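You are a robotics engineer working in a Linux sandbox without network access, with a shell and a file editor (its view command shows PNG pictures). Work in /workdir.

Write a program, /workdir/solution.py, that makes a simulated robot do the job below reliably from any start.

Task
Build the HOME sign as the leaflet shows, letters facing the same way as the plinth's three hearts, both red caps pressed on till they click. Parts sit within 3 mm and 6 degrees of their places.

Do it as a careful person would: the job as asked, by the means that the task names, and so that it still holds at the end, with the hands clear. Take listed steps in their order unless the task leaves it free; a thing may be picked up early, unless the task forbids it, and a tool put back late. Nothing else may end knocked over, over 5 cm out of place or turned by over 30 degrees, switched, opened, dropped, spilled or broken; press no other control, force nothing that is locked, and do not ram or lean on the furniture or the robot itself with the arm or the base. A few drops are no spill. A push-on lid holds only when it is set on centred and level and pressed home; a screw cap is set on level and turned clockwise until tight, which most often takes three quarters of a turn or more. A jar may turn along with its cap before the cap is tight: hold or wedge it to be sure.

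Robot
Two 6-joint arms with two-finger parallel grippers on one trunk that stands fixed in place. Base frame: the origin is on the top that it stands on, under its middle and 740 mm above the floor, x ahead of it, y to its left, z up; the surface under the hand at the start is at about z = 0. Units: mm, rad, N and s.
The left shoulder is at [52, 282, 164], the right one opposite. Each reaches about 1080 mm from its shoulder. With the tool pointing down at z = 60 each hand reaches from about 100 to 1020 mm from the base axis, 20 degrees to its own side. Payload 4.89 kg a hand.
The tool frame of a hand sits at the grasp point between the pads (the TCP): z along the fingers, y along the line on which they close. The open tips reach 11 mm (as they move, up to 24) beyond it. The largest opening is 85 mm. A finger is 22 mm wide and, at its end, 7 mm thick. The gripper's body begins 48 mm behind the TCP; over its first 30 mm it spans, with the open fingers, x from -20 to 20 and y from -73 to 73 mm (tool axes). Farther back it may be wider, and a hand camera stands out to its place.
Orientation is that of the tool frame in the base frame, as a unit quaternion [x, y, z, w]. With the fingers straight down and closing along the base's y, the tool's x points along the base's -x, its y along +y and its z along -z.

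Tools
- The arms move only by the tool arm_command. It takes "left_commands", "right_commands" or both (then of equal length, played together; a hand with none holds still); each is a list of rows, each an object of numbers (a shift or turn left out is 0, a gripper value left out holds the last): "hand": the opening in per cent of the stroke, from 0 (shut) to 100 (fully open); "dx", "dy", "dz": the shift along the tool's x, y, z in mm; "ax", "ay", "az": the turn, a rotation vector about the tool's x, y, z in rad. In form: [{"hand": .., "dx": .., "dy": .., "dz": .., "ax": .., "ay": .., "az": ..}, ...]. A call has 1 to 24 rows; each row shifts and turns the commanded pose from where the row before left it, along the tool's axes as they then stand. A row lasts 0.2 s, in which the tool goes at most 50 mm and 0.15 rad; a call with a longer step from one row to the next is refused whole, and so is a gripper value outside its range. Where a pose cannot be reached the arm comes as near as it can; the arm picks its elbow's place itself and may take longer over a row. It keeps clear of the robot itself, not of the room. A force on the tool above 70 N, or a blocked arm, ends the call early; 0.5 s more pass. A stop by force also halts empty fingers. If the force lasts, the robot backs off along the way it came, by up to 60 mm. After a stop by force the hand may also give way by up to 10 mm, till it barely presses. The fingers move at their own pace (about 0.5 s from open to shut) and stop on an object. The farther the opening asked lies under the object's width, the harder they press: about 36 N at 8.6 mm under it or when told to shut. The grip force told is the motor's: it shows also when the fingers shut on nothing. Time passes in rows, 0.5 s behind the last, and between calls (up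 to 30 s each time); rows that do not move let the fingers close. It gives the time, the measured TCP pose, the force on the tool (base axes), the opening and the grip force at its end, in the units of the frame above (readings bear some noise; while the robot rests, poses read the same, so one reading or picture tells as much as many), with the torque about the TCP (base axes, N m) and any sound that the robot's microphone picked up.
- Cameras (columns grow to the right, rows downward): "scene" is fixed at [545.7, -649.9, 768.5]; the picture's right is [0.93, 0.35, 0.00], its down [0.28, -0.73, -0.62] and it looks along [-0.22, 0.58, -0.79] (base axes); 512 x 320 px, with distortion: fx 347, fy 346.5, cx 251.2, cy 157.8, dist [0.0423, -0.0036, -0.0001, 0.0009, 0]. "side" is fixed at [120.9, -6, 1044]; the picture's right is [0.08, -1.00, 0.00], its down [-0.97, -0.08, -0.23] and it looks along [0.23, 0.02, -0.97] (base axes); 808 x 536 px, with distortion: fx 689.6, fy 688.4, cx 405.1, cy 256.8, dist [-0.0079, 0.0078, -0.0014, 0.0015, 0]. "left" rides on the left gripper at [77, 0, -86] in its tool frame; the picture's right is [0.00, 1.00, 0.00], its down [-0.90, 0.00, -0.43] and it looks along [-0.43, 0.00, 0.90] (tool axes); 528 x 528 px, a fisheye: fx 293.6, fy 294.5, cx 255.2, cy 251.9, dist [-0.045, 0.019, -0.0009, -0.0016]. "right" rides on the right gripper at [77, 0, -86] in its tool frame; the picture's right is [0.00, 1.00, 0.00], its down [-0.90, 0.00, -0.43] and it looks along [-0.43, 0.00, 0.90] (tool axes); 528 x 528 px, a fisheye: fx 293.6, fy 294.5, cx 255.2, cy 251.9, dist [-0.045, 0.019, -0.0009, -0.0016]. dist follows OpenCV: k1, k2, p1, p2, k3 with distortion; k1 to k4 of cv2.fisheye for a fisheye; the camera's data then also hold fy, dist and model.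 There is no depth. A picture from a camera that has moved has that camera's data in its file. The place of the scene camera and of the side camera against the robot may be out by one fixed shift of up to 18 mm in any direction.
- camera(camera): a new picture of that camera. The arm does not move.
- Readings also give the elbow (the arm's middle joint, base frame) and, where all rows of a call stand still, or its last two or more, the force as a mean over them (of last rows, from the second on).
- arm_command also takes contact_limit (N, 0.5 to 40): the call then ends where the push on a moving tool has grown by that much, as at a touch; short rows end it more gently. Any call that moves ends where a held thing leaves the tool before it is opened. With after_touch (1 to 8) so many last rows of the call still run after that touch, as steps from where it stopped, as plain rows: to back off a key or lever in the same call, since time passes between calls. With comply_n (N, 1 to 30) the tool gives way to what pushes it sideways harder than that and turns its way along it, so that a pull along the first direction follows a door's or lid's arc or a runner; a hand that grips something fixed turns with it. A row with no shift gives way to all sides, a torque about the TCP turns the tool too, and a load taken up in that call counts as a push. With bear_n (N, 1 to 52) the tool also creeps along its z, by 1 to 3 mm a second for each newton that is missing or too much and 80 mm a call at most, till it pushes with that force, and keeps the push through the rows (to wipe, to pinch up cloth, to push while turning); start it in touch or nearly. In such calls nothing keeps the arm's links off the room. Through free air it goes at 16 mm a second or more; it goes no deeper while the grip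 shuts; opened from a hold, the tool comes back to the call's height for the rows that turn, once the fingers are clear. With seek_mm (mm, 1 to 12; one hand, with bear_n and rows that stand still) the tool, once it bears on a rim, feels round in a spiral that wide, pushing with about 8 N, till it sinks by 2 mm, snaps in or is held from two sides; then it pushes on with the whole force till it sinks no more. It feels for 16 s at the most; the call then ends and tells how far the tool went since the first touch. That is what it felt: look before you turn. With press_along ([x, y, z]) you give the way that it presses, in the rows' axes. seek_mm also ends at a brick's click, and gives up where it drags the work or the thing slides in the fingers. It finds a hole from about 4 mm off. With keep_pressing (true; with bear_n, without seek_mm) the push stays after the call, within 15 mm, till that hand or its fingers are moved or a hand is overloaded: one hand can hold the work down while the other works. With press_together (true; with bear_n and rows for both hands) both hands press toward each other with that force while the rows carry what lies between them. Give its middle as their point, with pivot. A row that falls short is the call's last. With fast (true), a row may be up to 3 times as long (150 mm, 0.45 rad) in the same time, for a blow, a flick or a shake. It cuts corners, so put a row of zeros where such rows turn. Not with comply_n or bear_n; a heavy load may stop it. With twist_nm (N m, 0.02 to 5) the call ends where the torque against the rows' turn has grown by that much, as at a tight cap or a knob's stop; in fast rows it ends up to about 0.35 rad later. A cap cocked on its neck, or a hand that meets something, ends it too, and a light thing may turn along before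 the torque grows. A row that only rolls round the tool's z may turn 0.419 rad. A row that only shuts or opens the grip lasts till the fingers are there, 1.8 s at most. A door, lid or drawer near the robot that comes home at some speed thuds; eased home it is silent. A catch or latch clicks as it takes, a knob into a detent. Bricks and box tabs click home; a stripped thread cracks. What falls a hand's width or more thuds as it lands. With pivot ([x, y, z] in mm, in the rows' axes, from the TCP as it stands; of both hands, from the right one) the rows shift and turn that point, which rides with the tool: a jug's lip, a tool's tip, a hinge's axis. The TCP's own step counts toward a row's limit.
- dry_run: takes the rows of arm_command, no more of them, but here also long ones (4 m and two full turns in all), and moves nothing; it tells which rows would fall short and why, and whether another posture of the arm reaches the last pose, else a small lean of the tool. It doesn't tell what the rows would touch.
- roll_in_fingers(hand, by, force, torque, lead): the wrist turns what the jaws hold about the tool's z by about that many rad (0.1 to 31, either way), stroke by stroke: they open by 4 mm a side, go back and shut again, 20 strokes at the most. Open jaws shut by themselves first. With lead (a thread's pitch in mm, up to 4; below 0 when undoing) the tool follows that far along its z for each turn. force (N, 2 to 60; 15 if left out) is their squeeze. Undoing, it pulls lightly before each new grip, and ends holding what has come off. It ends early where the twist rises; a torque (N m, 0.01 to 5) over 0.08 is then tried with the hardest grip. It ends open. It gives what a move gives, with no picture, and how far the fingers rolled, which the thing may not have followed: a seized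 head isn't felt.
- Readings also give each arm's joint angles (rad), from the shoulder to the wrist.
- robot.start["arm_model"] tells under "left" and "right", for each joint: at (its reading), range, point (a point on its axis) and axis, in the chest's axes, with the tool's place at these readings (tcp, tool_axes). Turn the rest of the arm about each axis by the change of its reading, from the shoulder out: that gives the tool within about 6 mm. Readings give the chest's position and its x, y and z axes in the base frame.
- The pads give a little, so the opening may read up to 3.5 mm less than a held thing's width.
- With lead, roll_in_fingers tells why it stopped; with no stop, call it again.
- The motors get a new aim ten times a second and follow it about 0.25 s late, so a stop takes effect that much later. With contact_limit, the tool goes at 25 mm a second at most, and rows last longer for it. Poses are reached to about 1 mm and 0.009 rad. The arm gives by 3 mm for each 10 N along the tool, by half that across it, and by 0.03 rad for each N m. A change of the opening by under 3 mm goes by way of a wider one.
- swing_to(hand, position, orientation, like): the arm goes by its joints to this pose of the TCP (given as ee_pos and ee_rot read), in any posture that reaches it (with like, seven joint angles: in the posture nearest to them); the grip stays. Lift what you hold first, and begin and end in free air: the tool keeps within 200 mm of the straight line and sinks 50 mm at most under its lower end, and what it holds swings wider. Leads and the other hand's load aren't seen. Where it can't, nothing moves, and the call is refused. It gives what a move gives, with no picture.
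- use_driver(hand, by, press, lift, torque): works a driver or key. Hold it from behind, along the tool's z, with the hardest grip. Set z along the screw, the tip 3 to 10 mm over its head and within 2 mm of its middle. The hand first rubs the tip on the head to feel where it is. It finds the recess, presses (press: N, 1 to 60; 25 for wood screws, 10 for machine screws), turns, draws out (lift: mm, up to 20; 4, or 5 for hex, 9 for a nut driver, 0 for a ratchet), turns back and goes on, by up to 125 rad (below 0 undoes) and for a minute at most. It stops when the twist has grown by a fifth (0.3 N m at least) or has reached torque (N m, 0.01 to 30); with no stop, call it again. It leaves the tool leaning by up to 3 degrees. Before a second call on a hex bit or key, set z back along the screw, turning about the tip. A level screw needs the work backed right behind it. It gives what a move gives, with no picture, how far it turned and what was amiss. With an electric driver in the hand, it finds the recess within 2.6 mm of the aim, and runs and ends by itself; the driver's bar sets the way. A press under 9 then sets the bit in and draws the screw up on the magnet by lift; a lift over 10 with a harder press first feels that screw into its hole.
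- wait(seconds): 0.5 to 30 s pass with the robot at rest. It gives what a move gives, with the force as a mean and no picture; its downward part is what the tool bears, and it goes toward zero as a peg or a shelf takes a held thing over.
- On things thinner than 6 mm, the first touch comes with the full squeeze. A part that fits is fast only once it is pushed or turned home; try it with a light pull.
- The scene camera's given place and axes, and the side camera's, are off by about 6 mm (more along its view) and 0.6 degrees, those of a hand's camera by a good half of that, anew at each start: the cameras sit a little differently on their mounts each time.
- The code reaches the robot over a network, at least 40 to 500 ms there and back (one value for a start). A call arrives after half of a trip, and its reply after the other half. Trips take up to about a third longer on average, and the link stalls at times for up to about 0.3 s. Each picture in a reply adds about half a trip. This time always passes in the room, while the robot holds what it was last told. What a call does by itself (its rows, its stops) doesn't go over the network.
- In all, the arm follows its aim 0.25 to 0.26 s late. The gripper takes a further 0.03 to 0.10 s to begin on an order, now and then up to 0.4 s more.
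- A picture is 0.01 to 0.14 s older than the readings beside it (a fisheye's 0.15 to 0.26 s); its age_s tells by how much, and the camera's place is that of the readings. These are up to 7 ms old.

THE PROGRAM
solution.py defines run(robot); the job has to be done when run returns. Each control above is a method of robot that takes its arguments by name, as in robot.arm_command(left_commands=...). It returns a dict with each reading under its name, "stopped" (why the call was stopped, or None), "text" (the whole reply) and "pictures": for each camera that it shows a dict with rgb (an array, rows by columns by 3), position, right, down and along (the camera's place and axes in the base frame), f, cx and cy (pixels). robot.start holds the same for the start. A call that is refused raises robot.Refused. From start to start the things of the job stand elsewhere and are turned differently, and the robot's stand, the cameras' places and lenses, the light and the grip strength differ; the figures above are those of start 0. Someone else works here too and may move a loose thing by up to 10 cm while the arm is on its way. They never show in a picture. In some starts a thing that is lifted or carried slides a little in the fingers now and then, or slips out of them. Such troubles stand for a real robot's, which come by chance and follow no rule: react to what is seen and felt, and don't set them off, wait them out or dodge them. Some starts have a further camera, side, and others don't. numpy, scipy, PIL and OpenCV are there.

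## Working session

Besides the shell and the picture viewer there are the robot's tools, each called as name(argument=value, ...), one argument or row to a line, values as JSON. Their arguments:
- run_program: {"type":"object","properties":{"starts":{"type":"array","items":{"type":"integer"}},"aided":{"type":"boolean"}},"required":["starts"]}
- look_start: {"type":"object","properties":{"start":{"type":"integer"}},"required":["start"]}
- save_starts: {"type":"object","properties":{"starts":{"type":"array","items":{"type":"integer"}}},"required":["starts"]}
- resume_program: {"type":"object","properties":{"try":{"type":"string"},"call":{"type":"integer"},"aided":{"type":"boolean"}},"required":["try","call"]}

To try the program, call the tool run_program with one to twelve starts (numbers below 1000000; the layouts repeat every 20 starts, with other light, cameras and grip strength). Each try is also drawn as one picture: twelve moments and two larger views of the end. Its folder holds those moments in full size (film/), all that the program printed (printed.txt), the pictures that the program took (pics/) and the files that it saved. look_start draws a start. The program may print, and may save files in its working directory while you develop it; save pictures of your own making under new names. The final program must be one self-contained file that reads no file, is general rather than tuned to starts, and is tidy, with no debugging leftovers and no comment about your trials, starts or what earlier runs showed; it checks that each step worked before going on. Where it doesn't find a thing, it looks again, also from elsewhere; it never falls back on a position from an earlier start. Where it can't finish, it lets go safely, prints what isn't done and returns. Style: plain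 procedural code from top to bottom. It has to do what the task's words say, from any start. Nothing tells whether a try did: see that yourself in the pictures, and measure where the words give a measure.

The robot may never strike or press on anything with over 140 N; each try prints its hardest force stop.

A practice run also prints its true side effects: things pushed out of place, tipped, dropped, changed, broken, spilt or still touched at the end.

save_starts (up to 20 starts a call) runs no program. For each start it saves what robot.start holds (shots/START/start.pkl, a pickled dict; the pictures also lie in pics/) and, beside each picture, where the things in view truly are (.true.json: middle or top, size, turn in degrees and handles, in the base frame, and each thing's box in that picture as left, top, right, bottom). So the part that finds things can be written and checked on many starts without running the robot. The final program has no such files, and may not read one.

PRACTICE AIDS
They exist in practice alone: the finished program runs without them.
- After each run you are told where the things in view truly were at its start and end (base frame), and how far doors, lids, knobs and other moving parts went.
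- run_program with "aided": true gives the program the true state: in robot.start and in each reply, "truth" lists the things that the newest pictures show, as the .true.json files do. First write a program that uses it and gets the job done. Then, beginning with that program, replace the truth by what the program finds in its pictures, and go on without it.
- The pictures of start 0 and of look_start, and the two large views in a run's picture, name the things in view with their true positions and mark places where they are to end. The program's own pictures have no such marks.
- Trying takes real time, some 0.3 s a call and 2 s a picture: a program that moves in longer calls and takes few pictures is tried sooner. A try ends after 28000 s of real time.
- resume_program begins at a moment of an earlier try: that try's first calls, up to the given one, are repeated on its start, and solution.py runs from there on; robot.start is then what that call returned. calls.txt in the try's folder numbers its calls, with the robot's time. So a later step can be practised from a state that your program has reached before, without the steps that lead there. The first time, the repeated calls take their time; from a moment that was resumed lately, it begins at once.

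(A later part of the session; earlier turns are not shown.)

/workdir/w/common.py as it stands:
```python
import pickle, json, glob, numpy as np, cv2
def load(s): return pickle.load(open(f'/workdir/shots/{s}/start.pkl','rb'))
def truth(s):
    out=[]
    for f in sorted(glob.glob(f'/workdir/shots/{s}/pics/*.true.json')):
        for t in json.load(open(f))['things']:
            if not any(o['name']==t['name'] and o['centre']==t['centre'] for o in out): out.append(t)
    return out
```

```bash
cd /workdir; cat w/src/p6_skills.py
```

```text
# ---------------------------------------------------------------- looking about

def picture(job, hand):
    job.reading = job.robot.wait(seconds=0.5)
    job.views[hand] = make_view(job, hand, job.robot.camera(camera=hand)["pictures"][hand])
    return job.views[hand]


def look(job, hand):
    view = picture(job, hand)
    take_stock(job, view)
    return view


def look_at(job, name, hands, earlier, aside=0.0):
    """A new view of a thing."""
    if name not in places(job):
        raise Trouble(f"the {name} is not where it was")
    for hand, target in itertools.islice(viewpoints(job, name, hands, earlier, aside), 12):
        if try_going(job, hand, target):
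            return look(job, hand)
    raise Trouble(f"no hand gets a view of the {name}")


def missing(job):
    return [name for name in ("plinth", *TRAYS, *PARTS) if name not in places(job) and name not in job.seated]


def first_look(job):
    """Finds the leaflet, which stands in the hands' way, from both sides."""
    views = []
    for x in (0, -50, 40):
        for hand in HANDS:
            follow(job, hand, [shifted(ready_pose(hand), x * X)])
            views.append(picture(job, hand))
        leaflet = find_leaflet(job, views)
        if leaflet is not None:
            follow(job, "left", [parking_pose(job.arm, "left")])
            job.things["leaflet"] = leaflet
            for view in views:
                take_stock(job, view)
            return
    raise Trouble("the leaflet is not to be seen")


def survey(job, wanted):
    """Looks over the table, from more and more places, until the wanted things are found."""
    for stretch in (slice(0, 2), slice(2, None)):
        for hand in [job.hand] + [other for other in HANDS if other != job.hand and not job.held]:
            for stop in lookouts(hand)[stretch]:
                if not set(wanted) & set(missing(job)):
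                    return
                if try_going(job, hand, stop):
                    look(job, hand)
    lost = set(wanted) & set(missing(job))
    if lost:
        raise Trouble(f"not to be seen: {', '.join(sorted(lost))}")


def calibrate(job, hand):
    """Corrects the camera's place on the hand, from where the plinth seems to be in views all round it."""
    tried, views, sightings = [], [], []
    while len(views) < 6 and len(tried) < 9:
        tried.append(look_at(job, "plinth", [hand], tried, (0, 0.7, -0.7)[len(tried) % 3]))
        if confirmed(job, tried[-1], "plinth", job.things["plinth"]):
            views.append(tried[-1])
            sightings.append(job.things["plinth"][:3, 3])
    if len(views) >= 3:
        height = REST_HEIGHT["plinth"]
        slopes = np.vstack([np.hstack([view.given[:3, :3], -np.eye(3, 2)]) for view in views] + [0.1 * np.eye(3, 5)])
        solved = np.linalg.lstsq(slopes, np.append(height * Z - sightings, np.zeros(3)), rcond=None)[0]
        job.mount[hand] = pose(solved[:3])
        guess = pose((*solved[3:], height), levelled(job.things["plinth"])[:3, :3])
        T = fit(job, "plinth", guess, views, ON_TABLE, (7, 5, 4, 3, 2, 2), with_mount=True)
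        borne_out = [evidence(job, "plinth", T, view).edges for view in views]
        if min(borne_out) > 0.5 and np.mean(borne_out) > 0.7:
            job.things["plinth"] = T
            job.calibrated.add(hand)
            return views
    job.mount[hand] = np.eye(4)
    job.things.pop("plinth")
    raise Trouble(f"the {hand} camera's views of the plinth do not agree")


def study(job, name, views=()):
    """Looks at a thing from several sides, until its pose and the way it faces are certain."""
    views = list(views)
    for count in range(7):
        if len(views) >= 2 and name in job.things:
            if name == "plinth":
                T = fit(job, name, job.things[name], views, ON_TABLE)
            else:
                T = fit_any_tilt(job, name, job.things[name], views)
            least_edges = 0.8 if name in CAPS and count < 5 else 0.55
            if min(evidence(job, name, T, view).edges for view in views) < least_edges:
                views = views[-1:]
            else:
                T, clearness = read_faces(job, name, T, views) if name in STROKES else (T, np.inf)
                job.things[name] = T
                if clearness > 8:
                    job.studied.add(name)
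                if clearness > 8 or len(views) >= 4:
                    return views
        views.append(look_at(job, name, [job.hand] if job.held else sorted(job.calibrated), views))
    job.things.pop(name, None)
    raise Trouble(f"the views of the {name} do not agree")


# ---------------------------------------------------------------- handling

GRIP_PLAY = 1.5   # how much deeper than planned a thing may sit in the fingers


def settle(job, hand, target, tolerance=0.35):
    """Takes out what the arm misses of a nearby pose; its joints move in small steps, so the last of it by halves."""
    for count in range(8):
        here = tool_pose(job, hand)
        distance, angle = np.linalg.norm((target[:3, 3] - here[:3, 3]) * (1, 1, 0.5)), apart(here, target)[1]
        if distance < tolerance + 0.06 * count and angle < 0.006 + 0.002 * tolerance + 0.0005 * count:
            return
        goal = target if distance > 1.5 else between(here, target, 0.55)
        if command(job, hand, rows_through(eased([here, goal], 12)) + [{"dx": 0.0}], contact_limit=12):
            raise Trouble(f"the {hand} hand was stopped: {job.reading['stopped']}")
    if apart(tool_pose(job, hand), target)[0] > tolerance + 2.5:
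        raise Trouble(f"the {hand} hand does not get to {target[:3, 3].round()}")


def feel_toward(job, hand, by, limit):
    """Shifts the hand slowly until it touches something; tells why it was stopped, or None."""
    start, count = tool_pose(job, hand), int(np.linalg.norm(by) / 4) + 1
    rows = rows_through([shifted(start, by * k / count) for k in range(count + 1)])
    return command(job, hand, rows, contact_limit=limit)


def shift(job, hand, by, step=15.0):
    start = tool_pose(job, hand)
    follow(job, hand, [shifted(start, by)], step)


def pick(job, name, plan, chances):
    """From above a thing, takes hold of it as planned, and lifts it."""
    hand, planned = plan.hand, job.things[name]
    view = look(job, hand)
    T = fit(job, name, planned, [view], (0.5, 0.5, 0.3, 0.004, 0.004, 0.01))
    if apart(T, planned)[0] > 3.5 or evidence(job, name, T, view).edges < 0.5:
        raise Trouble(f"the {name} has moved")
    job.things[name], tool = T, T @ inverse(planned) @ plan.tool
    if min(room(job, hand, tool, plan.width + 2 * gap, obstacles(job, name)) for gap in (0, plan.gap)) < -0.5:
        raise Trouble(f"something is in the way beside the {name}")
    settle(job, hand, tool @ pose((0, 0, -HALF[kind_of(name)][2] - 14)), 0.7)
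    job.missed = [plan]
    stopped = feel_toward(job, hand, tool[:3, 3] - tool_pose(job, hand)[:3, 3], 6)
    if stopped and apart(tool_pose(job, hand), tool)[0] > plan.depth - DEPTHS[kind_of(name)][-1] + 2:
        raise Trouble(f"the fingers met something on their way to the {name}")
    if not stopped:
        settle(job, hand, tool, 0.4)
    set_opening(job, hand, 0)
    job.studied.discard(name)
    if not plan.width - 6.5 < opening(job, hand) < plan.width + (3 if chances else 7):
        set_opening(job, hand, plan.width + 2 * plan.gap)
        raise Trouble(f"the fingers did not get the {name}")
    grip = plan.grip.copy()
    grip[[0, 2], 3] += (inverse(tool_pose(job, hand)) @ tool)[[0, 2], 3]
    job.held, job.grip, job.width, job.chances = name, grip, min(plan.width, opening(job, hand) + 2), chances
    job.ups, job.missed = [plan.up, turns_to_make(name, T)[-1]], []
    del job.things[name]
    shift(job, hand, (CARRY_HEIGHT - extent(solids(name, T))[0][2]) * Z, 25)
    check_hold(job)


def check_hold(job):
    if opening(job, job.hand) < job.width - 5:
        raise Trouble(f"the {job.held} has slipped out of the fingers")


def measure_grip(job, view):
    """Finds how the held thing sits in the fingers: it may slide, and turn about their closing line."""
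    tool, name = tool_pose(job, job.hand), job.held
    spread = (0.7, 0.3, 0.7, 0.005, 0.02, 0.005) if name in CAPS else (2, 0.3, 2, 0.005, 0.04, 0.005)
    down = unit(-tool[2, :3] * (1, 0, 1))
    for slides, turns in (((0, 4, 8), (0, -0.12, 0.12)), (range(0, 30, 4), (0, -0.12, 0.12, -0.3, 0.3))):
        guesses = [nudged(tool @ job.grip, np.append(slide * down, turn * Y), tool[:3, :3])
                   for slide, turn in itertools.product(slides, (0,) if name in CAPS else turns)]
        options = [fit(job, name, guess, [view], spread, (6, 4, 3, 2, 2), tool[:3, :3]) for guess in guesses]
        T = options[np.argmax([merit(job, name, T, [view]) + 0.04 * (i == 0) for i, T in enumerate(options)])]
        edges = evidence(job, name, T, view).edges
        if edges > 0.75:
            break
    if edges < 0.45:
        job.chances = 0
        raise Trouble(f"the {name} sits oddly in the fingers")
    job.grip = inverse(tool) @ T


def let_go(job):
    """Opens the fingers a little, draws them back along their own length, and opens them fully in free air."""
    hand, name = job.hand, job.held
    set_opening(job, hand, job.width + 9)
    job.held = None
    back = tool_pose(job, hand) @ pose(-(HALF[kind_of(name)][2] + 22) * Z)
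    follow(job, hand, [back, shifted(back, max(0, 110 - back[2, 3]) * Z)], 15)
    set_opening(job, hand, 85)


def put_down(job):
    """Sets the held thing down on a free spot."""
    hand, name = job.hand, job.held
    for up in job.ups:
        spots = good_spots(job, hand, name, places(job)[name], up)
        spot = first_reachable(job, hand, usable_spots(job, hand, name, job.grip, job.width, spots), job.grip)
        if spot is not None:
            break
    else:
        raise Trouble(f"there is no free spot for the {name}")
    go(job, hand, shifted(spot, 60 * Z) @ inverse(job.grip))
    check_hold(job)
    look(job, hand)
    if gaps(solids(name, shifted(spot, 2 * Z)), obstacles(job)).min() < 0:
        raise Trouble(f"the spot for the {name} is not free")
    settle(job, hand, shifted(spot, 35 * Z) @ inverse(job.grip), 1.5)
    feel_toward(job, hand, -42 * Z, 4)
    check_hold(job)
    let_go(job)
    shift(job, hand, 80 * Z)
    look(job, hand)


def track_plinth(job, view):
    """Corrects the plinth's pose from a close picture, unless the hand's load hides it."""
    T = fit(job, "plinth", job.things["plinth"], [view], IN_PLACE, (4, 3, 2, 2))
    found = evidence(job, "plinth", T, view)
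    if found.edges >= 0.55:
        job.things["plinth"] = T
    elif found.shown > 0.05:
        job.studied.discard("plinth")
        take_stock(job, view)
        raise Trouble("the plinth has moved")
    return job.things["plinth"]


def line_up(job, seat):
    """Brings the held part just over its dowels, by eye; returns the seat's pose."""
    hand, name = job.hand, job.held
    half = HALF[kind_of(name)][2]
    goal = job.things["plinth"] @ seat
    go(job, hand, shifted(goal, (CARRY_HEIGHT + half - goal[2, 3]) * Z) @ inverse(job.grip))
    rise = dowel_tip(seat[0, 3] if name in BLOCKS else 78) + half - seat[2, 3] + 4
    for _ in range(5):
        check_hold(job)
        view = picture(job, hand)
        measure_grip(job, view)
        goal = track_plinth(job, view) @ seat
        if not can_set_down(job, hand, goal, shifted(job.grip, GRIP_PLAY * Z), job.width, obstacles(job)):
            raise Trouble(f"the {name} has slid too far in the fingers")
        target = shifted(goal, rise * Z) @ inverse(job.grip)
        distance, angle = apart(tool_pose(job, hand), target)
        settle(job, hand, target)
        if distance < 1.4 and angle < 0.02:
            return goal
    raise Trouble(f"the {name} does not come to rest over its dowel")


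def height_over(job, goal):
    return places(job)[job.held][2, 3] - goal[2, 3]


def press(job, newtons, **options):
    """Pushes straight down."""
    down = -tool_pose(job, job.hand)[2, :3]
    command(job, job.hand, [{"dx": 0.0}] * 8, bear_n=newtons, press_along=down.tolist(), **options)


def insert(job, goal):
    """Lowers the held part onto its dowels until it is seated, a cap until it clicks, and lets go."""
    hand, name = job.hand, job.held
    seat = inverse(job.things["plinth"]) @ goal
    goal = line_up(job, seat)
    job.clicked = False
    feel_toward(job, hand, -(height_over(job, goal) + 3) * Z, 8)
    if height_over(job, goal) > 3 and job.chances < 2:   # feeling round may drag the plinth, so it comes late
        press(job, 8, seek_mm=3.5)
    check_hold(job)
    if not -2 < height_over(job, goal) < 3 and not job.clicked:
        job.studied.discard("plinth")
        raise Trouble(f"the {name} did not go onto its dowel")
    for newtons in (11, 15) if name in CAPS else ():
        if not job.clicked:
            press(job, newtons)
    job.seated[name] = seat
    if len(job.seated) == len(PARTS):   # the finished sign is looked over once more
        job.doubtful.update(BLOCKS)
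    let_go(job)
    if name in CAPS and job.clicked:
        job.doubtful.discard(name)
    else:
        check_seat(job, name)


def sits(name, T, goal):
    """Whether a part at T is in its place."""
    distance, angle = apart(T, goal)
    return distance < 2.2 and (angle < 0.06 or name in CAPS and T[2, 2] > 0.9)


def check_seat(job, name):
    """Looks whether a part sits in its place; if not, it counts as lying about again."""
    view, seat = picture(job, job.hand), job.seated.pop(name)
    job.things[name] = job.things["plinth"] @ seat
    goal = track_plinth(job, view) @ seat
    job.things[name] = fit(job, name, goal, [view], (1, 1, 1, 0.01, 0.01, 0.1))
    if evidence(job, name, job.things[name], view).edges < 0.5 or not sits(name, job.things[name], goal):
        job.studied.discard("plinth")
        raise Trouble(f"the {name} does not sit in its place")
    del job.things[name]
    job.seated[name] = seat


def proofread(job):
    """Reads the seated letters from the front; a block that doesn't read right counts as lying about again."""
    letters = [(x + dx, -26, z) for x in BLOCKS.values() for dx in (-20, 0, 20) for z in (22, 57)]
    fronts = ((hand, tool) for hand, tool in viewpoints(job, "plinth", HANDS, [], 0, letters)
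              if (inverse(job.things["plinth"]) @ tool @ CAMERA_MOUNT)[1, 3] < -130)
    job.proofread = True
    if not any(try_going(job, hand, tool) for hand, tool in itertools.islice(fronts, 12)):
        raise Trouble("no hand gets a view of the letters")
    view = picture(job, job.hand)
    track_plinth(job, view)
    for name in BLOCKS:
        expected = places(job)[name]
        T = read_faces(job, name, expected, [view])[0]
        upright = T[2, 2] > 0.7 or name == "H block"   # an H reads the same upside down
        if T[:3, 1] @ expected[:3, 1] < 0.7 or not upright:
            job.things[name] = T
            del job.seated[name]


def hover(job, name, tools):
    """Brings a hand over one of these tool poses, given in a seated part's frame; returns that one."""
    T = places(job)[name]
    for hand, tool in itertools.product(sorted(HANDS, key=lambda hand: reach_cost(job, hand, T[:3, 3])), tools):
        if room(job, hand, T @ tool, 68, obstacles(job, name)) > 1:
            if try_going(job, hand, T @ shifted(tool, 65 * Z), [T @ tool]):
                return tool
    raise Trouble(f"no hand has a way to the {name}")


def press_cap(job, name):
    """Presses a cap that sits loosely on its dowel home with the shut fingertips."""
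    top = (HALF["cap"][2] + finger_reach(0)) * Z
    tool = hover(job, name, [pointing_down(top, yaw) for yaw in np.arange(8) * np.pi / 4])
    check_seat(job, name)
    set_opening(job, job.hand, 0)
    settle(job, job.hand, places(job)[name] @ shifted(tool, 8 * Z), 0.6)
    job.clicked = False
    feel_toward(job, job.hand, -14 * Z, 6)
    for newtons in (15, 25, 35):
        if not job.clicked:
            press(job, newtons)
    job.doubtful.discard(name)
    shift(job, job.hand, 40 * Z)
    set_opening(job, job.hand, 85)
    if not job.clicked:
        print(f"the {name} is pressed down hard, but no click was heard")


def square_up(job, name):
    """Looks at a seated block again and, unless it is seen to be square, squeezes it square from front and back."""
    job.doubtful.discard(name)
    survey(job, PARTS)
    width = 2 * HALF["block"][1]
    ways = itertools.product((0, 0.3, -0.3, 0.55, -0.55), (0, np.pi))
    tool = hover(job, name, [pointing_down(4 * Z, yaw, lean) @ pose(-finger_reach(width) * Z) for lean, yaw in ways])
    view = picture(job, job.hand)
    goal = track_plinth(job, view) @ job.seated[name]
    spread = (0.5, 0.5, 0.5, 0.005, 0.005, 0.1)
    options = [fit(job, name, goal @ pose(turn=yaw * Z), [view], spread) for yaw in (0, 0.15, -0.15, 0.35, -0.35)]
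    T = max(options, key=lambda T: merit(job, name, T, [view]))
    if evidence(job, name, T, view).edges > 0.55 and sits(name, T, goal):
        return
    set_opening(job, job.hand, 68)
    settle(job, job.hand, goal @ shifted(tool, 30 * Z), 0.5)
    if feel_toward(job, job.hand, -30 * Z, 6):
        raise Trouble(f"the fingers met something on their way to the {name}")
    settle(job, job.hand, goal @ tool, 0.4)
    set_opening(job, job.hand, 0)
    askew = opening(job, job.hand) > width + 1.3
    set_opening(job, job.hand, 68)
    shift(job, job.hand, 65 * Z)
    set_opening(job, job.hand, 85)
    if askew:
        job.doubtful.add(name)
        raise Trouble(f"the {name} stays askew")
```

```bash
cd /workdir; cat w/src/p7_run.py w/src/p1_motion.py
```

```text
# ---------------------------------------------------------------- the job

MOST_EFFORT = 56   # steps and troubles spent on one part before giving up


def next_parts(job):
    """The parts of the leaflet's first unfinished step."""
    for step in (BLOCKS, ["rail"], CAPS):
        todo = [name for name in step if name not in job.seated or name in job.doubtful]
        if todo:
            return todo
    return []


def approach(job, name, up, most_lean, goals_for):
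    """Brings a hand over a thing, with the best grip for which there is also a goal; returns that plan, or None."""
    refused = list(job.missed)

    def promising(plan):
        alike = [other for other in refused if other.hand == plan.hand and other.tool[:3, 2] @ plan.tool[:3, 2] > 0.995]
        return len(alike) < 3 and all(apart(other.tool, plan.tool)[1] > 0.3 for other in alike)

    for plan in itertools.islice(filter(promising, grip_options(job, name, job.things[name], up, most_lean)), 300):
        goals = list(itertools.islice(goals_for(plan), 4))
        if not goals:
            continue
        use_hand(job, plan.hand)
        if first_reachable(job, plan.hand, goals, plan.grip) is not None:
            set_opening(job, plan.hand, plan.width + 2 * plan.gap)
            if try_going(job, plan.hand, plan.tool @ pose(-50 * Z), [plan.tool]):
                return plan
        refused.append(plan)
        if len(refused) > 30:
            break
    return None


def fetch(job, name):
    """Takes a part up for its seat or, where it lies too awkwardly for that, to put it down in a better way."""
    study(job, name)
    T = job.things[name]
    if name in job.studied:
        for seat in free_seats(job, name):
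            if sits(name, T, job.things["plinth"] @ seat):
                del job.things[name]
                job.seated[name] = seat
                return
        up = np.sign(T[2, 2]) * Z if name == "rail" else Z
        plan = approach(job, name, up, 0.6, lambda p: usable_seats(job, p.hand, name, p.grip, p.width, p.tool))
        if plan:
            return pick(job, name, plan, chances=4)
    for up in turns_to_make(name, T):
        spots = functools.cache(lambda hand: good_spots(job, hand, name, T, up))
        plan = approach(job, name, up, MOST_LEAN,
                        lambda p: usable_spots(job, p.hand, name, p.grip, p.width, spots(p.hand)))
        if plan:
            return pick(job, name, plan, chances=0)
    job.missed = []
    raise Trouble(f"no hand gets a grip on the {name}")


def deliver(job):
    """Seats the held part if it can be; otherwise puts it down, to take it anew."""
    hand, goal = job.hand, None
    if job.chances > 0:
        job.chances -= 1
        goals = usable_seats(job, hand, job.held, shifted(job.grip, GRIP_PLAY * Z), job.width, tool_pose(job, hand))
        goal = first_reachable(job, hand, goals, job.grip)
    if goal is None:
        put_down(job)
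    else:
        insert(job, goal)


def get_ready(job):
    """Makes sure of the cameras, the things on the table and the way the plinth faces."""
    if "leaflet" not in job.things:
        first_look(job)
    survey(job, ["plinth"])
    for hand in sorted(set(HANDS) - job.calibrated, key=lambda hand: hand != job.hand):
        views = calibrate(job, hand)
        for stop in lookouts(hand)[:2]:
            if try_going(job, hand, stop):
                look(job, hand)
        if len(job.calibrated) == len(HANDS):
            survey(job, PARTS)
            study(job, "plinth", views)
    if "plinth" not in job.studied:
        study(job, "plinth")
    if "plinth" not in job.studied:
        raise Trouble("the plinth's hearts are not to be seen")
    job.heading = job.things["plinth"][:3, 0]


def advance(job, name):
    """Does the next thing that the sign needs, on the way to seating this part."""
    get_ready(job)
    if job.held:
        deliver(job)
    elif name in job.seated:
        (press_cap if name in CAPS else square_up)(job, name)
    elif name == "rail" and not job.proofread:
        proofread(job)
    else:
        survey(job, [name])
        fetch(job, name)


def recover(job):
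    """After a trouble: up into free air, with the part if it is still held, and a new look."""
    hand = job.hand
    job.reading = job.robot.wait(seconds=1.5)
    if job.held and opening(job, hand) < job.width - 5:
        job.held = None
        job.doubtful.update(set(BLOCKS) & set(job.seated))   # what falls may knock them askew
    if not job.held and tool_pose(job, hand)[2, 3] < 130 and opening(job, hand) > 5:
        set_opening(job, hand, opening(job, hand) + 4)
    shift(job, hand, max(0, 190 - tool_pose(job, hand)[2, 3]) * Z)
    if not job.held:
        set_opening(job, hand, 85)
    look(job, hand)


def lower_and_let_go(job):
    feel_toward(job, job.hand, -tool_pose(job, job.hand)[2, 3] * Z, 4)
    let_go(job)


def attempt(step, job, *arguments):
    """Runs a step and tells whether it went without trouble."""
    try:
        step(job, *arguments)
        return True
    except Trouble as trouble:
        print(trouble)
        return False


def run(robot):
    job = SimpleNamespace(robot=robot, reading=robot.start, arm=read_arm(robot.start), hand="right", clicked=False,
                          white={}, views={}, mount={hand: np.eye(4) for hand in HANDS}, calibrated=set(),
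                          things={}, studied=set(), heading=np.zeros(3), seated={}, doubtful=set(CAPS),
                          held=None, grip=None, width=None, ups=[], chances=0, missed=[], proofread=False)
    effort, troubles_in_a_row = dict.fromkeys(PARTS, 0), 0
    while next_parts(job):
        name = job.held or min(next_parts(job), key=lambda part: effort[part] // (MOST_EFFORT // 4))
        if effort[name] >= MOST_EFFORT + 4 * bool(job.held):
            break
        troubles_in_a_row = 0 if attempt(advance, job, name) else troubles_in_a_row + 1
        effort[name] += 1 + troubles_in_a_row
        if troubles_in_a_row:
            attempt(recover, job)
        if troubles_in_a_row > 1:
            attempt(go, job, job.hand, ready_pose(job.hand))
    for step in (put_down, lower_and_let_go):
        if job.held:
            attempt(step, job)
    attempt(go, job, job.hand, ready_pose(job.hand))
    undone = [name for name in PARTS if name not in job.seated or name in job.doubtful]
    print(f"not done: {', '.join(undone)} not in place" if undone else "the sign is built")

# ---------------------------------------------------------------- arms

def read_arm(start):
    """Link lengths and joint ranges of the left arm; the right one is its mirror image."""
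    model = start["arm_model"]["left"]
    base, shoulder, _, elbow, wrist1, wrist2, wrist3 = np.array(model["point"])
    across, ahead, along = np.array([model["axis"][1], model["axis"][5], model["tool_axes"][2]])

    def in_plane(v):
        return np.linalg.norm(v - (v @ across) * across)

    limits = np.delete(model["range"], 2, axis=0)
    limits[2, 1] = 2.78   # an elbow folded farther brings the wrist against the shoulder
    return SimpleNamespace(base=base + start["chest position"], upper=in_plane(elbow - shoulder),
                           fore=in_plane(wrist1 - elbow), offset=abs((wrist2 - base) @ across),
                           wrist=abs((wrist3 - wrist2) @ ahead), tool=(model["tcp"] - wrist2) @ along, limits=limits)


def mirrored(hand, T):
    M = np.diag([1, SIDE[hand], 1, 1])
    return M @ T @ M


def forward(arm, hand, q):
    """The tool pose at these six joint angles."""
    T = pose(arm.base, -q[0] * Z) @ pose(turn=q[1] * Y) @ pose(arm.upper * Z, q[2] * Y)
    T = T @ pose(arm.fore * Z, -q[3] * Y) @ pose((arm.wrist, -arm.offset, 0), (q[4] - np.pi / 2) * X)
    return mirrored(hand, T @ pose(-arm.tool * Z, q[5] * Z) @ pose(turn=np.pi * Y))


def joints(arm, hand, T, margin=0.0):
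    """The joint angles for a tool pose, elbow up, or None where it is out of range."""
    T = mirrored(hand, T)
    x, z = T[:3, 0], T[:3, 2]
    centre = T[:3, 3] - arm.tool * z - arm.base
    radius = np.hypot(centre[0], centre[1])
    if radius < arm.offset + 20:
        return None
    heading = np.arctan2(centre[1], centre[0]) + np.arcsin(arm.offset / radius)
    ahead = np.array([np.cos(heading), np.sin(heading), 0])
    across = np.array([-ahead[1], ahead[0], 0])
    axis = unit(np.cross(z, across))
    wrist = centre - arm.wrist * axis
    out, up = wrist @ ahead, wrist[2]
    bend = (out ** 2 + up ** 2 - arm.upper ** 2 - arm.fore ** 2) / (2 * arm.upper * arm.fore)
    if abs(bend) > 1 - margin:
        return None
    elbow = np.arccos(bend)
    shoulder = np.arctan2(out, up) - np.arctan2(arm.fore * np.sin(elbow), arm.upper + arm.fore * bend)
    q = np.array([-heading, shoulder, elbow, shoulder + elbow - np.arctan2(-axis[2], axis @ ahead),
                  np.pi / 2 + np.arctan2(z @ across, z @ np.cross(across, axis)),
                  np.arctan2(np.cross(z, axis) @ x, -axis @ x)])
    return q if np.all((q > arm.limits[:, 0] + margin) & (q < arm.limits[:, 1] - margin)) else None


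def tool_pose(job, hand):
    return pose(job.reading[hand + "_ee_pos"], Rotation.from_quat(job.reading[hand + "_ee_rot"]).as_matrix())


def opening(job, hand):
    return job.reading[hand + "_grip_width"]


def rows_through(poses):
    rows = []
    for A, B in zip(poses, poses[1:]):
        step = inverse(A) @ B
        values = [*step[:3, 3], *rotation_vector(step[:3, :3])]
        rows.append(dict(zip(("dx", "dy", "dz", "ax", "ay", "az"), map(float, values))))
    return rows


def between(A, B, s):
    turn = rotation_vector(A[:3, :3].T @ B[:3, :3])
    return pose((1 - s) * A[:3, 3] + s * B[:3, 3], A[:3, :3]) @ pose(turn=s * turn)


def eased(poses, step):
    """Poses one row apart along a chain of poses, slow at both ends."""
    legs = [apart(A, B) for A, B in zip(poses, poses[1:])]
    marks = np.cumsum([0] + [max(distance / step, angle / 0.14, 1e-6) for distance, angle in legs])
    count = int(np.ceil(marks[-1] + 2)) if marks[-1] > 0.3 else 1
    speed = np.minimum(1, np.minimum(np.arange(count) + 1, count - np.arange(count)) / 3)
    out = [poses[0]]
    for at in np.cumsum(speed) / speed.sum() * marks[-1]:
        i = min(np.searchsorted(marks, at) - 1, len(legs) - 1)
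        out.append(between(poses[i], poses[i + 1], (at - marks[i]) / (marks[i + 1] - marks[i])))
    return out


def command(job, hand, rows, **options):
    """Plays the rows and tells why they were stopped, or None."""
    for first in range(0, len(rows), 24):
        try:
            job.reading = job.robot.arm_command(**{hand + "_commands": rows[first:first + 24]}, **options)
        except job.robot.Refused as refusal:
            raise Trouble(f"the {hand} arm refused a move: {refusal}")
        heard = job.reading["text"].partition("heard:")[2].partition("\n")[0]
        job.clicked = job.clicked or "snap" in heard or "click" in heard
        if job.reading["stopped"]:
            break
    return job.reading["stopped"]


def follow(job, hand, poses, step=45.0):
    """Moves through free air along the poses."""
    for chain in (list(poses), [poses[-1]]):
        stopped = command(job, hand, rows_through(eased([tool_pose(job, hand)] + chain, step)) + [{"dx": 0.0}])
        distance, angle = apart(tool_pose(job, hand), poses[-1])
        if not stopped and distance < 12 and angle < 0.06:
            return
        if stopped or distance > 30:
            break
    raise Trouble(f"the {hand} hand did not arrive: {stopped or 'it fell short'}")


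def set_opening(job, hand, width):
    command(job, hand, [{"hand": float(np.clip(width / 0.85, 0, 100))}])


def sweep(arm, hand, A, B, straight):
    """Poses from A to B, in a line or round the arm's base, with the wrist turning the way that its range allows."""
    qa, qb = joints(arm, hand, A, -0.01), joints(arm, hand, B)
    if qa is None or qb is None:
        return [B]
    count = int(max(apart(A, B)[0] / 70, np.abs(qa - qb).max() / 0.45)) + 1
    poses = []
    for s in np.arange(1, count) / count:
        T = forward(arm, hand, (1 - s) * qa + s * qb)
        line = (1 - s) * A[:3, 3] + s * B[:3, 3]
        T[:3, 3] = line if straight else (T[0, 3], T[1, 3], line[2])
        poses.append(T)
    return poses + [B]


def rehearse(job, hand, poses):
    """What the robot says about the arm following these poses without meeting itself."""
    picks = np.unique(np.linspace(0, len(poses) - 1, 24).round().astype(int))
    try:
        rows = rows_through([tool_pose(job, hand)] + [poses[i] for i in picks])
        return job.robot.dry_run(**{hand + "_commands": rows})["text"]
    except job.robot.Refused as refusal:
        return f"would fall short: {refusal}"


def parking_pose(arm, hand):
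    """High up and turned inward, which swings the shoulder back out of the other arm's way."""
    return forward(arm, hand, np.array([0.44, -0.2, 1.0, 0.8, np.pi / 2, 0.44]))
```

```bash
cd /workdir; ls runs | tail -8; cat w/t5.py; cat w/t28.py; cat w/tracing.py
```

```text
022_start186
022_start187
022_start188
022_start189
022_start190
022_start191
023_start181
023_start187
from dev import *
import sol
from common import truth
kind=sys.argv[1]; seed=int(sys.argv[2]); against='against' in sys.argv
only=[int(a) for a in sys.argv[3:] if a.isdigit()]
def set_tool(job,h,T,w=85):
    job.reading.update({h+'_ee_pos':T[:3,3],h+'_ee_rot':Rotation.from_matrix(T[:3,:3]).as_quat(),h+'_grip_width':w})
sol.rehearse=lambda *a:'ok'
def follow(job,h,poses,step=0): set_tool(job,h,poses[-1],opening(job,h))
sol.follow=follow
sol.set_opening=lambda job,h,w: job.reading.update({h+'_grip_width':w})
sol.study=lambda job,n,*a: job.studied.add(n)
def pick(job,name,plan,chances):
    job.ups=[plan.up,turns_to_make(name,job.things[name])[-1]]
    set_tool(job,plan.hand,shifted(plan.tool,130*Z),plan.width); job.held,job.grip,job.width,job.chances=name,plan.grip,plan.width,chances; del job.things[name]
    job.log.append('%s%s%.0f'%('SEAT ' if chances else '',plan.hand[0],np.degrees(np.arccos(-plan.tool[2,2]))))
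sol.pick=pick
def low(name,R): return -(CAP_SURFACE@R[2,:3]).min() if 'cap' in name else np.abs(R[2,:3])@HALF[kind_of(name)]
def free(job,name,T):
    B=solids(name,T) if 'cap' not in name else [(pose(T[:3,3]),np.array([10.5,10.5,low(name,T)]))]
    return gaps(B,obstacles(job)+ROBOT_BODY).min()>0
bad=0;n=0
for s in only or range(20):
    rng=np.random.default_rng(seed*100+s)
    job=fake_job(); job.reading={}; job.hand='right'; job.log=[]; job.doubtful=set()
    set_tool(job,'right',ready_pose('right')); set_tool(job,'left',parking_pose(job.arm,'left'))
    job.things=true_things(truth(s))
    name={'block':list(BLOCKS)[rng.integers(4)],'cap':CAPS[0],'rail':'rail'}[kind]
    for m in PARTS[:PARTS.index(name)]: job.things.pop(m,None); job.seated[m]=seats(m)[0]
    if name not in job.things or 'plinth' not in job.things or 'leaflet' not in job.things: continue
    home=job.things.pop(name)[:3,3]
    turns={'block':[0*X,0*X,X*np.pi/2,-X*np.pi/2,Y*np.pi/2,-Y*np.pi/2,X*np.pi],'cap':[X*np.radians(a) for a in (0,90,90,103,129,154,180)],'rail':[0*X,X*np.pi/2]}[kind]; turn=turns[rng.integers(len(turns))]
    while True:
        R=pose(turn=rng.uniform(0,6.3)*Z)@pose(turn=turn); f=rng.uniform(0,1)**(1 if against else 2)
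        p=(1-f)*home+f*job.things['plinth'][:3,3]+rng.normal(size=3)*50
        ok=False
        for fl in (0,5):
            p[2]=fl+low(name,R)+0.01; T=pose(p,R[:3,:3])
            if free(job,name,T): ok=True; break
        if ok and against:
            d=circle(rng.uniform(0,6.3,1))[0]; ok=False
            for k in range(100):
                if not free(job,name,shifted(T,d)): ok=True; break
                T=shifted(T,d)
        if ok: break
    job.things[name]=T; t=time.time(); res="?"
    near=min(((gaps(solids(name,T),solids(m,P)[m in TRAYS:]).min(),m) for m,P in places(job).items() if m!=name))
    try:
        for k in range(6):
            fetch(job,name)
            if job.chances: res='ok'; break
            for up in job.ups:
                spots=good_spots(job,job.hand,name,places(job)[name],up)
                spot=first_reachable(job,job.hand,usable_spots(job,job.hand,name,job.grip,job.width,spots),job.grip)
                if spot is not None: break
                job.log[-1]+='(fallback)'
            else: raise Trouble('no spot')
            job.log[-1]+='>%.0f'%(np.degrees(np.arccos(-(spot@inverse(job.grip))[2,2])))
            up=spot[2,:3]; ax=AXES[np.argmax(AXES@up)] if kind!='rail' or abs(up[2])<0.5 else np.sign(up[2])*Z
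            if kind=='cap': ax=Z if up[2]>0.7 else unit(up*(1,1,0)) if up[2]>-0.1 else up
            R=Rotation.align_vectors([Z],[spot[:3,:3]@ax])[0].as_matrix()@spot[:3,:3]
            fl=spot[2,3]-np.abs(up)@HALF[kind]
            P=pose((*spot[:2,3],fl+low(name,R)),R)
            if kind=='cap': P=P@pose(turn=-np.arctan2(P[2,0],P[2,1])*Z)
            job.things[name]=P; job.held=None; set_tool(job,job.hand,ready_pose(job.hand))
    except Trouble as e: res=str(e)
    n+=1; bad+=res!='ok'
    if res!='ok' or 'v' in sys.argv or len(job.log)>3: print(s,name,T[:3,3].round(),np.degrees(turn).round(),'near %.0f %s:'%near,res,' '.join(job.log),'%.0fs'%(time.time()-t),flush=True)
print(kind,seed,'bad',bad,'of',n)
import glob,re,collections
R=collections.defaultdict(list)
for f in sorted(glob.glob('/workdir/runs/0[12]*/log.txt')):
    L=open(f).read().split('\n'); tilt=None
    for i,l in enumerate(L):
        m=re.search(r'studied .*true tilt (\d+)',l)
        if m: tilt=int(m[1])
        m=re.search(r'> pick  (.*?) plan\((\w+) T\(.*?t([\d.]+)\) w(\d+) gap(\d) grip\[(.*?)\]',l)
        if not m: continue
        g=[float(x) for x in m[6].split()]; kind=m[1].split()[-1]; out='ok'; w=None
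        for k in L[i+1:i+14]:
            if k.startswith('>') and 'recover' not in k: break
            if 'TROUBLE' in k and 'test' not in k:
                r=re.search(r'row (\d+).*left the tool',k); out='drop@'+r[1] if r else k.split('TROUBLE')[1][5:22]; break
            q=re.search(r'cmd \w+ 1 \{\}.* w ([\d.]+)',k)
            if q and w is None: w=q[1]
        R[kind,round(g[2],0),abs(round(g[0])),(tilt or 0)>30].append((f.split('/')[-2][:3]+'/'+f.split('start')[1][:-8],float(m[3]),w,out))
for k in sorted(R):
    v=R[k]; bad=[x for x in v if x[3]!='ok']
    print(k,len(v),'bad',len(bad),collections.Counter(x[3] for x in bad).most_common(), '' if len(v)>14 else [(round(x[1]),x[2],x[3][:6]) for x in v])


# ---- development tracing
import pickle, time, traceback, functools
np.set_printoptions(suppress=True, linewidth=250, precision=2)
_D = SimpleNamespace(log=None, depth=0, job=None, shots=[], truth={}, calls=0, t0=time.time())
_NAMES={'sign plinth':'plinth','black letter block':'H block','white letter block':'heart block','blue letter block':'M block','purple letter block':'E block','sign rail':'rail'}
def _log(*a):
    print('  '*_D.depth+' '.join(str(x) for x in a), file=_D.log, flush=True)
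def _s(x):
    if isinstance(x,np.ndarray) and x.shape==(4,4):
        return 'T(%.1f %.1f %.1f|y%.1f t%.1f)'%(*x[:3,3],np.degrees(np.arctan2(x[1,0],x[0,0])),np.degrees(np.arccos(min(1,abs(x[2,2])))))
    if isinstance(x,SimpleNamespace):
        if hasattr(x,'rgb'): return 'view%d'%x.n
        if hasattr(x,'gap'): return 'plan(%s %s w%.0f gap%d grip%s)'%(x.hand,_s(x.tool),x.width,x.gap,x.grip[:3,3])
        return '' if hasattr(x,'robot') else str({k:round(float(v),2) for k,v in vars(x).items()})
    if isinstance(x,(list,tuple)): return '['+','.join(_s(y) for y in x[:6])+']'
    if isinstance(x,(float,np.floating)): return '%.2f'%x
    return str(x)
def _wrap(name,after=None,quiet=False):
    f=globals()[name]
    @functools.wraps(f)
    def g(*a,**k):
        if a and hasattr(a[0],'robot'): _D.job=a[0]
        if not quiet: name=='survey' and not set(a[1])&set(missing(a[0])) or _log('>',name,*[_s(x) for x in a],k or '','@%d'%_D.calls)
        _D.depth+=1
        try: r=f(*a,**k)
        except Trouble as e:
            if not hasattr(e,'logged'): _log('!! TROUBLE',e); e.logged=1
            raise
        finally: _D.depth-=1
        if after: after(r,*a,**k)
        return r
    globals()[name]=g
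def _err(name,T):
    c=[t for t in _D.truth.values() if _NAMES.get(t['name'])==name or ('cap' in name and 'cap' in t['name'])]
    if not c: return ''
    t=min(c,key=lambda t:np.linalg.norm(T[:3,3]-t['centre']))
    return 'err %s yaw %.1f (true tilt %s)'%(T[:3,3]-t['centre']+(31*Z if name=='plinth' else 0),(np.degrees(np.arctan2(T[1,0],T[0,0]))-t['yaw']+180)%360-180,t['tilt'])
class _Robot:
    def __init__(s,r): s.r=r; s.start=r.start; s.Refused=r.Refused
    def __getattr__(s,n):
        def f(**k):
            r=getattr(s.r,n)(**k); _D.calls+=1
            for t in (r.get('truth') or []) if n=='camera' else []:
                _D.truth[t['name']+(str(sum(x['name']==t['name'] for x in r['truth'][:r['truth'].index(t)])) if 'cap' in t['name'] else '')]=t
            if n=='dry_run' and 'short' in r['text']: _log('   dry:',r['text'][:200].replace('\n',' '))
            if n=='arm_command':
                h='left' if 'left_commands' in k else 'right'; o={a:b for a,b in k.items() if 'commands' not in a and 'along' not in a and b!=12}
                snd=[l for l in r['text'].split('\n') if not l.startswith(('left','right','chest','time','stopped in','truth','head pan')) and l.strip()]
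                if o or r['stopped'] or snd or 'hand' in k[h+'_commands'][0]:
                    _log('   cmd',h,len(k[h+'_commands']),o,'stop:',(r['stopped'] or '').replace('the force on the tool changed by as much as was asked','TOUCH').split('; the comm')[0],'pos',np.array(r[h+'_ee_pos']),'F',np.array(r[h+'_contact_force']),'w',r[h+'_grip_width'],'t',r['time_s'],*snd)
            return r
        return f
def _after_picture(v,job,hand):
    v.n=len(_D.shots); _D.shots.append(dict(h=hand,pic=v.lens,T=tool_pose(job,hand),w=opening(job,hand),things=dict(job.things),seated=dict(job.seated),held=job.held,grip=job.grip,mount=dict(job.mount),white=dict(job.white),truth=list(_D.truth.values())))
    _log(' picture',v.n,hand,_s(tool_pose(job,hand)))
_take_stock=take_stock
def take_stock(job,view):
    old=dict(job.things); _take_stock(job,view)
    for n in sorted(set(old)|set(job.things)):
        if n not in job.things: _log('  stock: LOST',n,_s(old[n]))
        elif n not in old or apart(old[n],job.things[n])[0]>6: _log('  stock:',n,'from '+_s(old[n]) if n in old else 'new',_s(job.things[n]),_err(n,job.things[n]))
_settle=settle
def settle(job,hand,target,*a):
    n=_D.calls; e0=tool_pose(job,hand)[:3,3]-target[:3,3]; _settle(job,hand,target,*a); T=tool_pose(job,hand)
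    _log(' settle',*a,'calls',_D.calls-n,'from',e0,'to',T[:3,3]-target[:3,3],'mrad',1000*rotation_vector(T[:3,:3]@target[:3,:3].T))
for _n in ('first_look','survey','fetch','pick','put_down','insert','line_up','let_go','recover','park','check_seat','press_cap','square_up','proofread'):
    if _n in globals(): _wrap(_n)
_wrap('picture',_after_picture,True)
_wrap('calibrate',lambda r,job,h:_log(' mount',job.mount[h][:3,3],1000*rotation_vector(job.mount[h][:3,:3]),[round(float(evidence(job,'plinth',job.things['plinth'],v).edges),2) for v in r]))
_wrap('study',lambda r,job,n,*a:_log(' studied',n,_s(job.things[n]),_err(n,job.things[n]),[round(float(evidence(job,n,job.things[n],v).edges),2) for v in r]))
_wrap('read_faces',lambda r,*a:_log(' faces',_s(r)),True)
_wrap('measure_grip',lambda r,job,v:_log(' grip',job.grip[:3,3],'tilt(y) %.1f'%np.degrees(np.arcsin(job.grip[0,2])),_s(evidence(job,job.held,places(job)[job.held],v)),'plinth',_s(job.things.get('plinth')),_s(evidence(job,'plinth',job.things['plinth'],v))),True)
_wrap('height_over',lambda r,*a:_log(' height over %.2f'%r),True)
_sits=sits
def sits(name,T,goal):
    r=_sits(name,T,goal); D=inverse(goal)@T
    if np.linalg.norm(D[:3,3])<8 and name not in CAPS or r and name in CAPS and abs(D[1,0])<0.13: _log('  sits',name,r,D[:3,3],'deg',np.degrees(rotation_vector(D[:3,:3])),_s(evidence(_D.job,name,T,_D.job.views[_D.job.hand])))
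    return r
_run=run
def attempt(step,job,*a):
    try: step(job,*a); return True
    except Trouble as e:
        if not hasattr(e,'logged'): _log('!! TROUBLE',e)
        return False
def run(robot):
    _D.log=open('log.txt','w')
    try: _run(_Robot(robot))
    except Exception:
        _log(traceback.format_exc()); raise
    finally:
        _log('END calls',_D.calls,'pictures',len(_D.shots),'real %.0f s'%(time.time()-_D.t0),'robot t',_D.job.reading['time_s']); [pickle.dump(_D.shots[i:i+35],open('shots%02d.pkl'%(i//35),'wb')) for i in range(0,len(_D.shots),35)]
```

```bash
cd /workdir; grep -n -i "pick\|trouble\|slipped" runs/023_start187/log.txt | cut -c1-230 | tail -40
```

```text
52:  > pick  H block plan(left T(318.6 146.6 42.4|y65.6 t0.1) w44 gap8 grip[ 0.   -0.   15.23]) {'chances': 4} @92
85:  > pick  heart block plan(left T(352.4 315.6 42.4|y-41.3 t0.2) w44 gap8 grip[ 0.    0.   15.23]) {'chances': 4} @136
92:    !! TROUBLE the left hand did not arrive: stopped in row 9 (left hand): the held thing left the tool; the commanded pose is now the measured one
107:  > pick  heart block plan(left T(323.9 296.6 44.6|y-121.9 t16.0) w44 gap5 grip[ 9.    0.   15.23]) {'chances': 0} @168
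129:  > pick  heart block plan(left T(360.8 425.1 37.3|y179.8 t0.0) w44 gap8 grip[-0.    0.   15.23]) {'chances': 4} @204
161:  > pick  M block plan(left T(255.5 5.1 37.3|y130.9 t0.0) w44 gap8 grip[ 0.    0.   15.23]) {'chances': 4} @240
196:  > pick  E block plan(right T(256.0 296.8 42.5|y46.2 t0.2) w44 gap8 grip[-0.   -0.   15.23]) {'chances': 4} @287
233:  > pick  rail plan(right T(315.5 -458.3 37.5|y-165.5 t4.1) w26 gap8 grip[ 0.    0.   21.77]) {'chances': 4} @331
266:  > pick  first cap plan(right T(220.4 -354.1 34.5|y-172.9 t32.0) w22 gap4 grip[ 0.   -0.   22.53]) {'chances': 4} @391
273:    !! TROUBLE the right hand did not arrive: stopped in row 4 (right hand): the held thing left the tool; the commanded pose is now the measured one
301:  > pick  first cap plan(right T(217.6 -353.7 34.6|y-170.7 t32.0) w22 gap3 grip[-0.    0.   22.54]) {'chances': 4} @452
308:    !! TROUBLE the right hand did not arrive: stopped in row 4 (right hand): the held thing left the tool; the commanded pose is now the measured one
333:  > pick  first cap plan(right T(218.2 -355.3 32.6|y-176.8 t40.0) w22 gap3 grip[ 0.    0.   22.53]) {'chances': 0} @503
340:    !! TROUBLE the right hand did not arrive: stopped in row 4 (right hand): the held thing left the tool; the commanded pose is now the measured one
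364:  > pick  first cap plan(left T(199.8 -344.7 34.3|y-91.0 t32.0) w22 gap4 grip[ 0.    0.   22.54]) {'chances': 4} @548
368:    !! TROUBLE the fingers met something on their way to the first cap
380:  > pick  first cap plan(left T(209.6 -355.4 36.0|y5.4 t24.0) w22 gap4 grip[ 0.    0.   22.53]) {'chances': 4} @573
407:  > pick  second cap plan(left T(225.0 -309.1 31.6|y91.0 t0.1) w22 gap8 grip[ 0.   -0.   16.24]) {'chances': 4} @609
```

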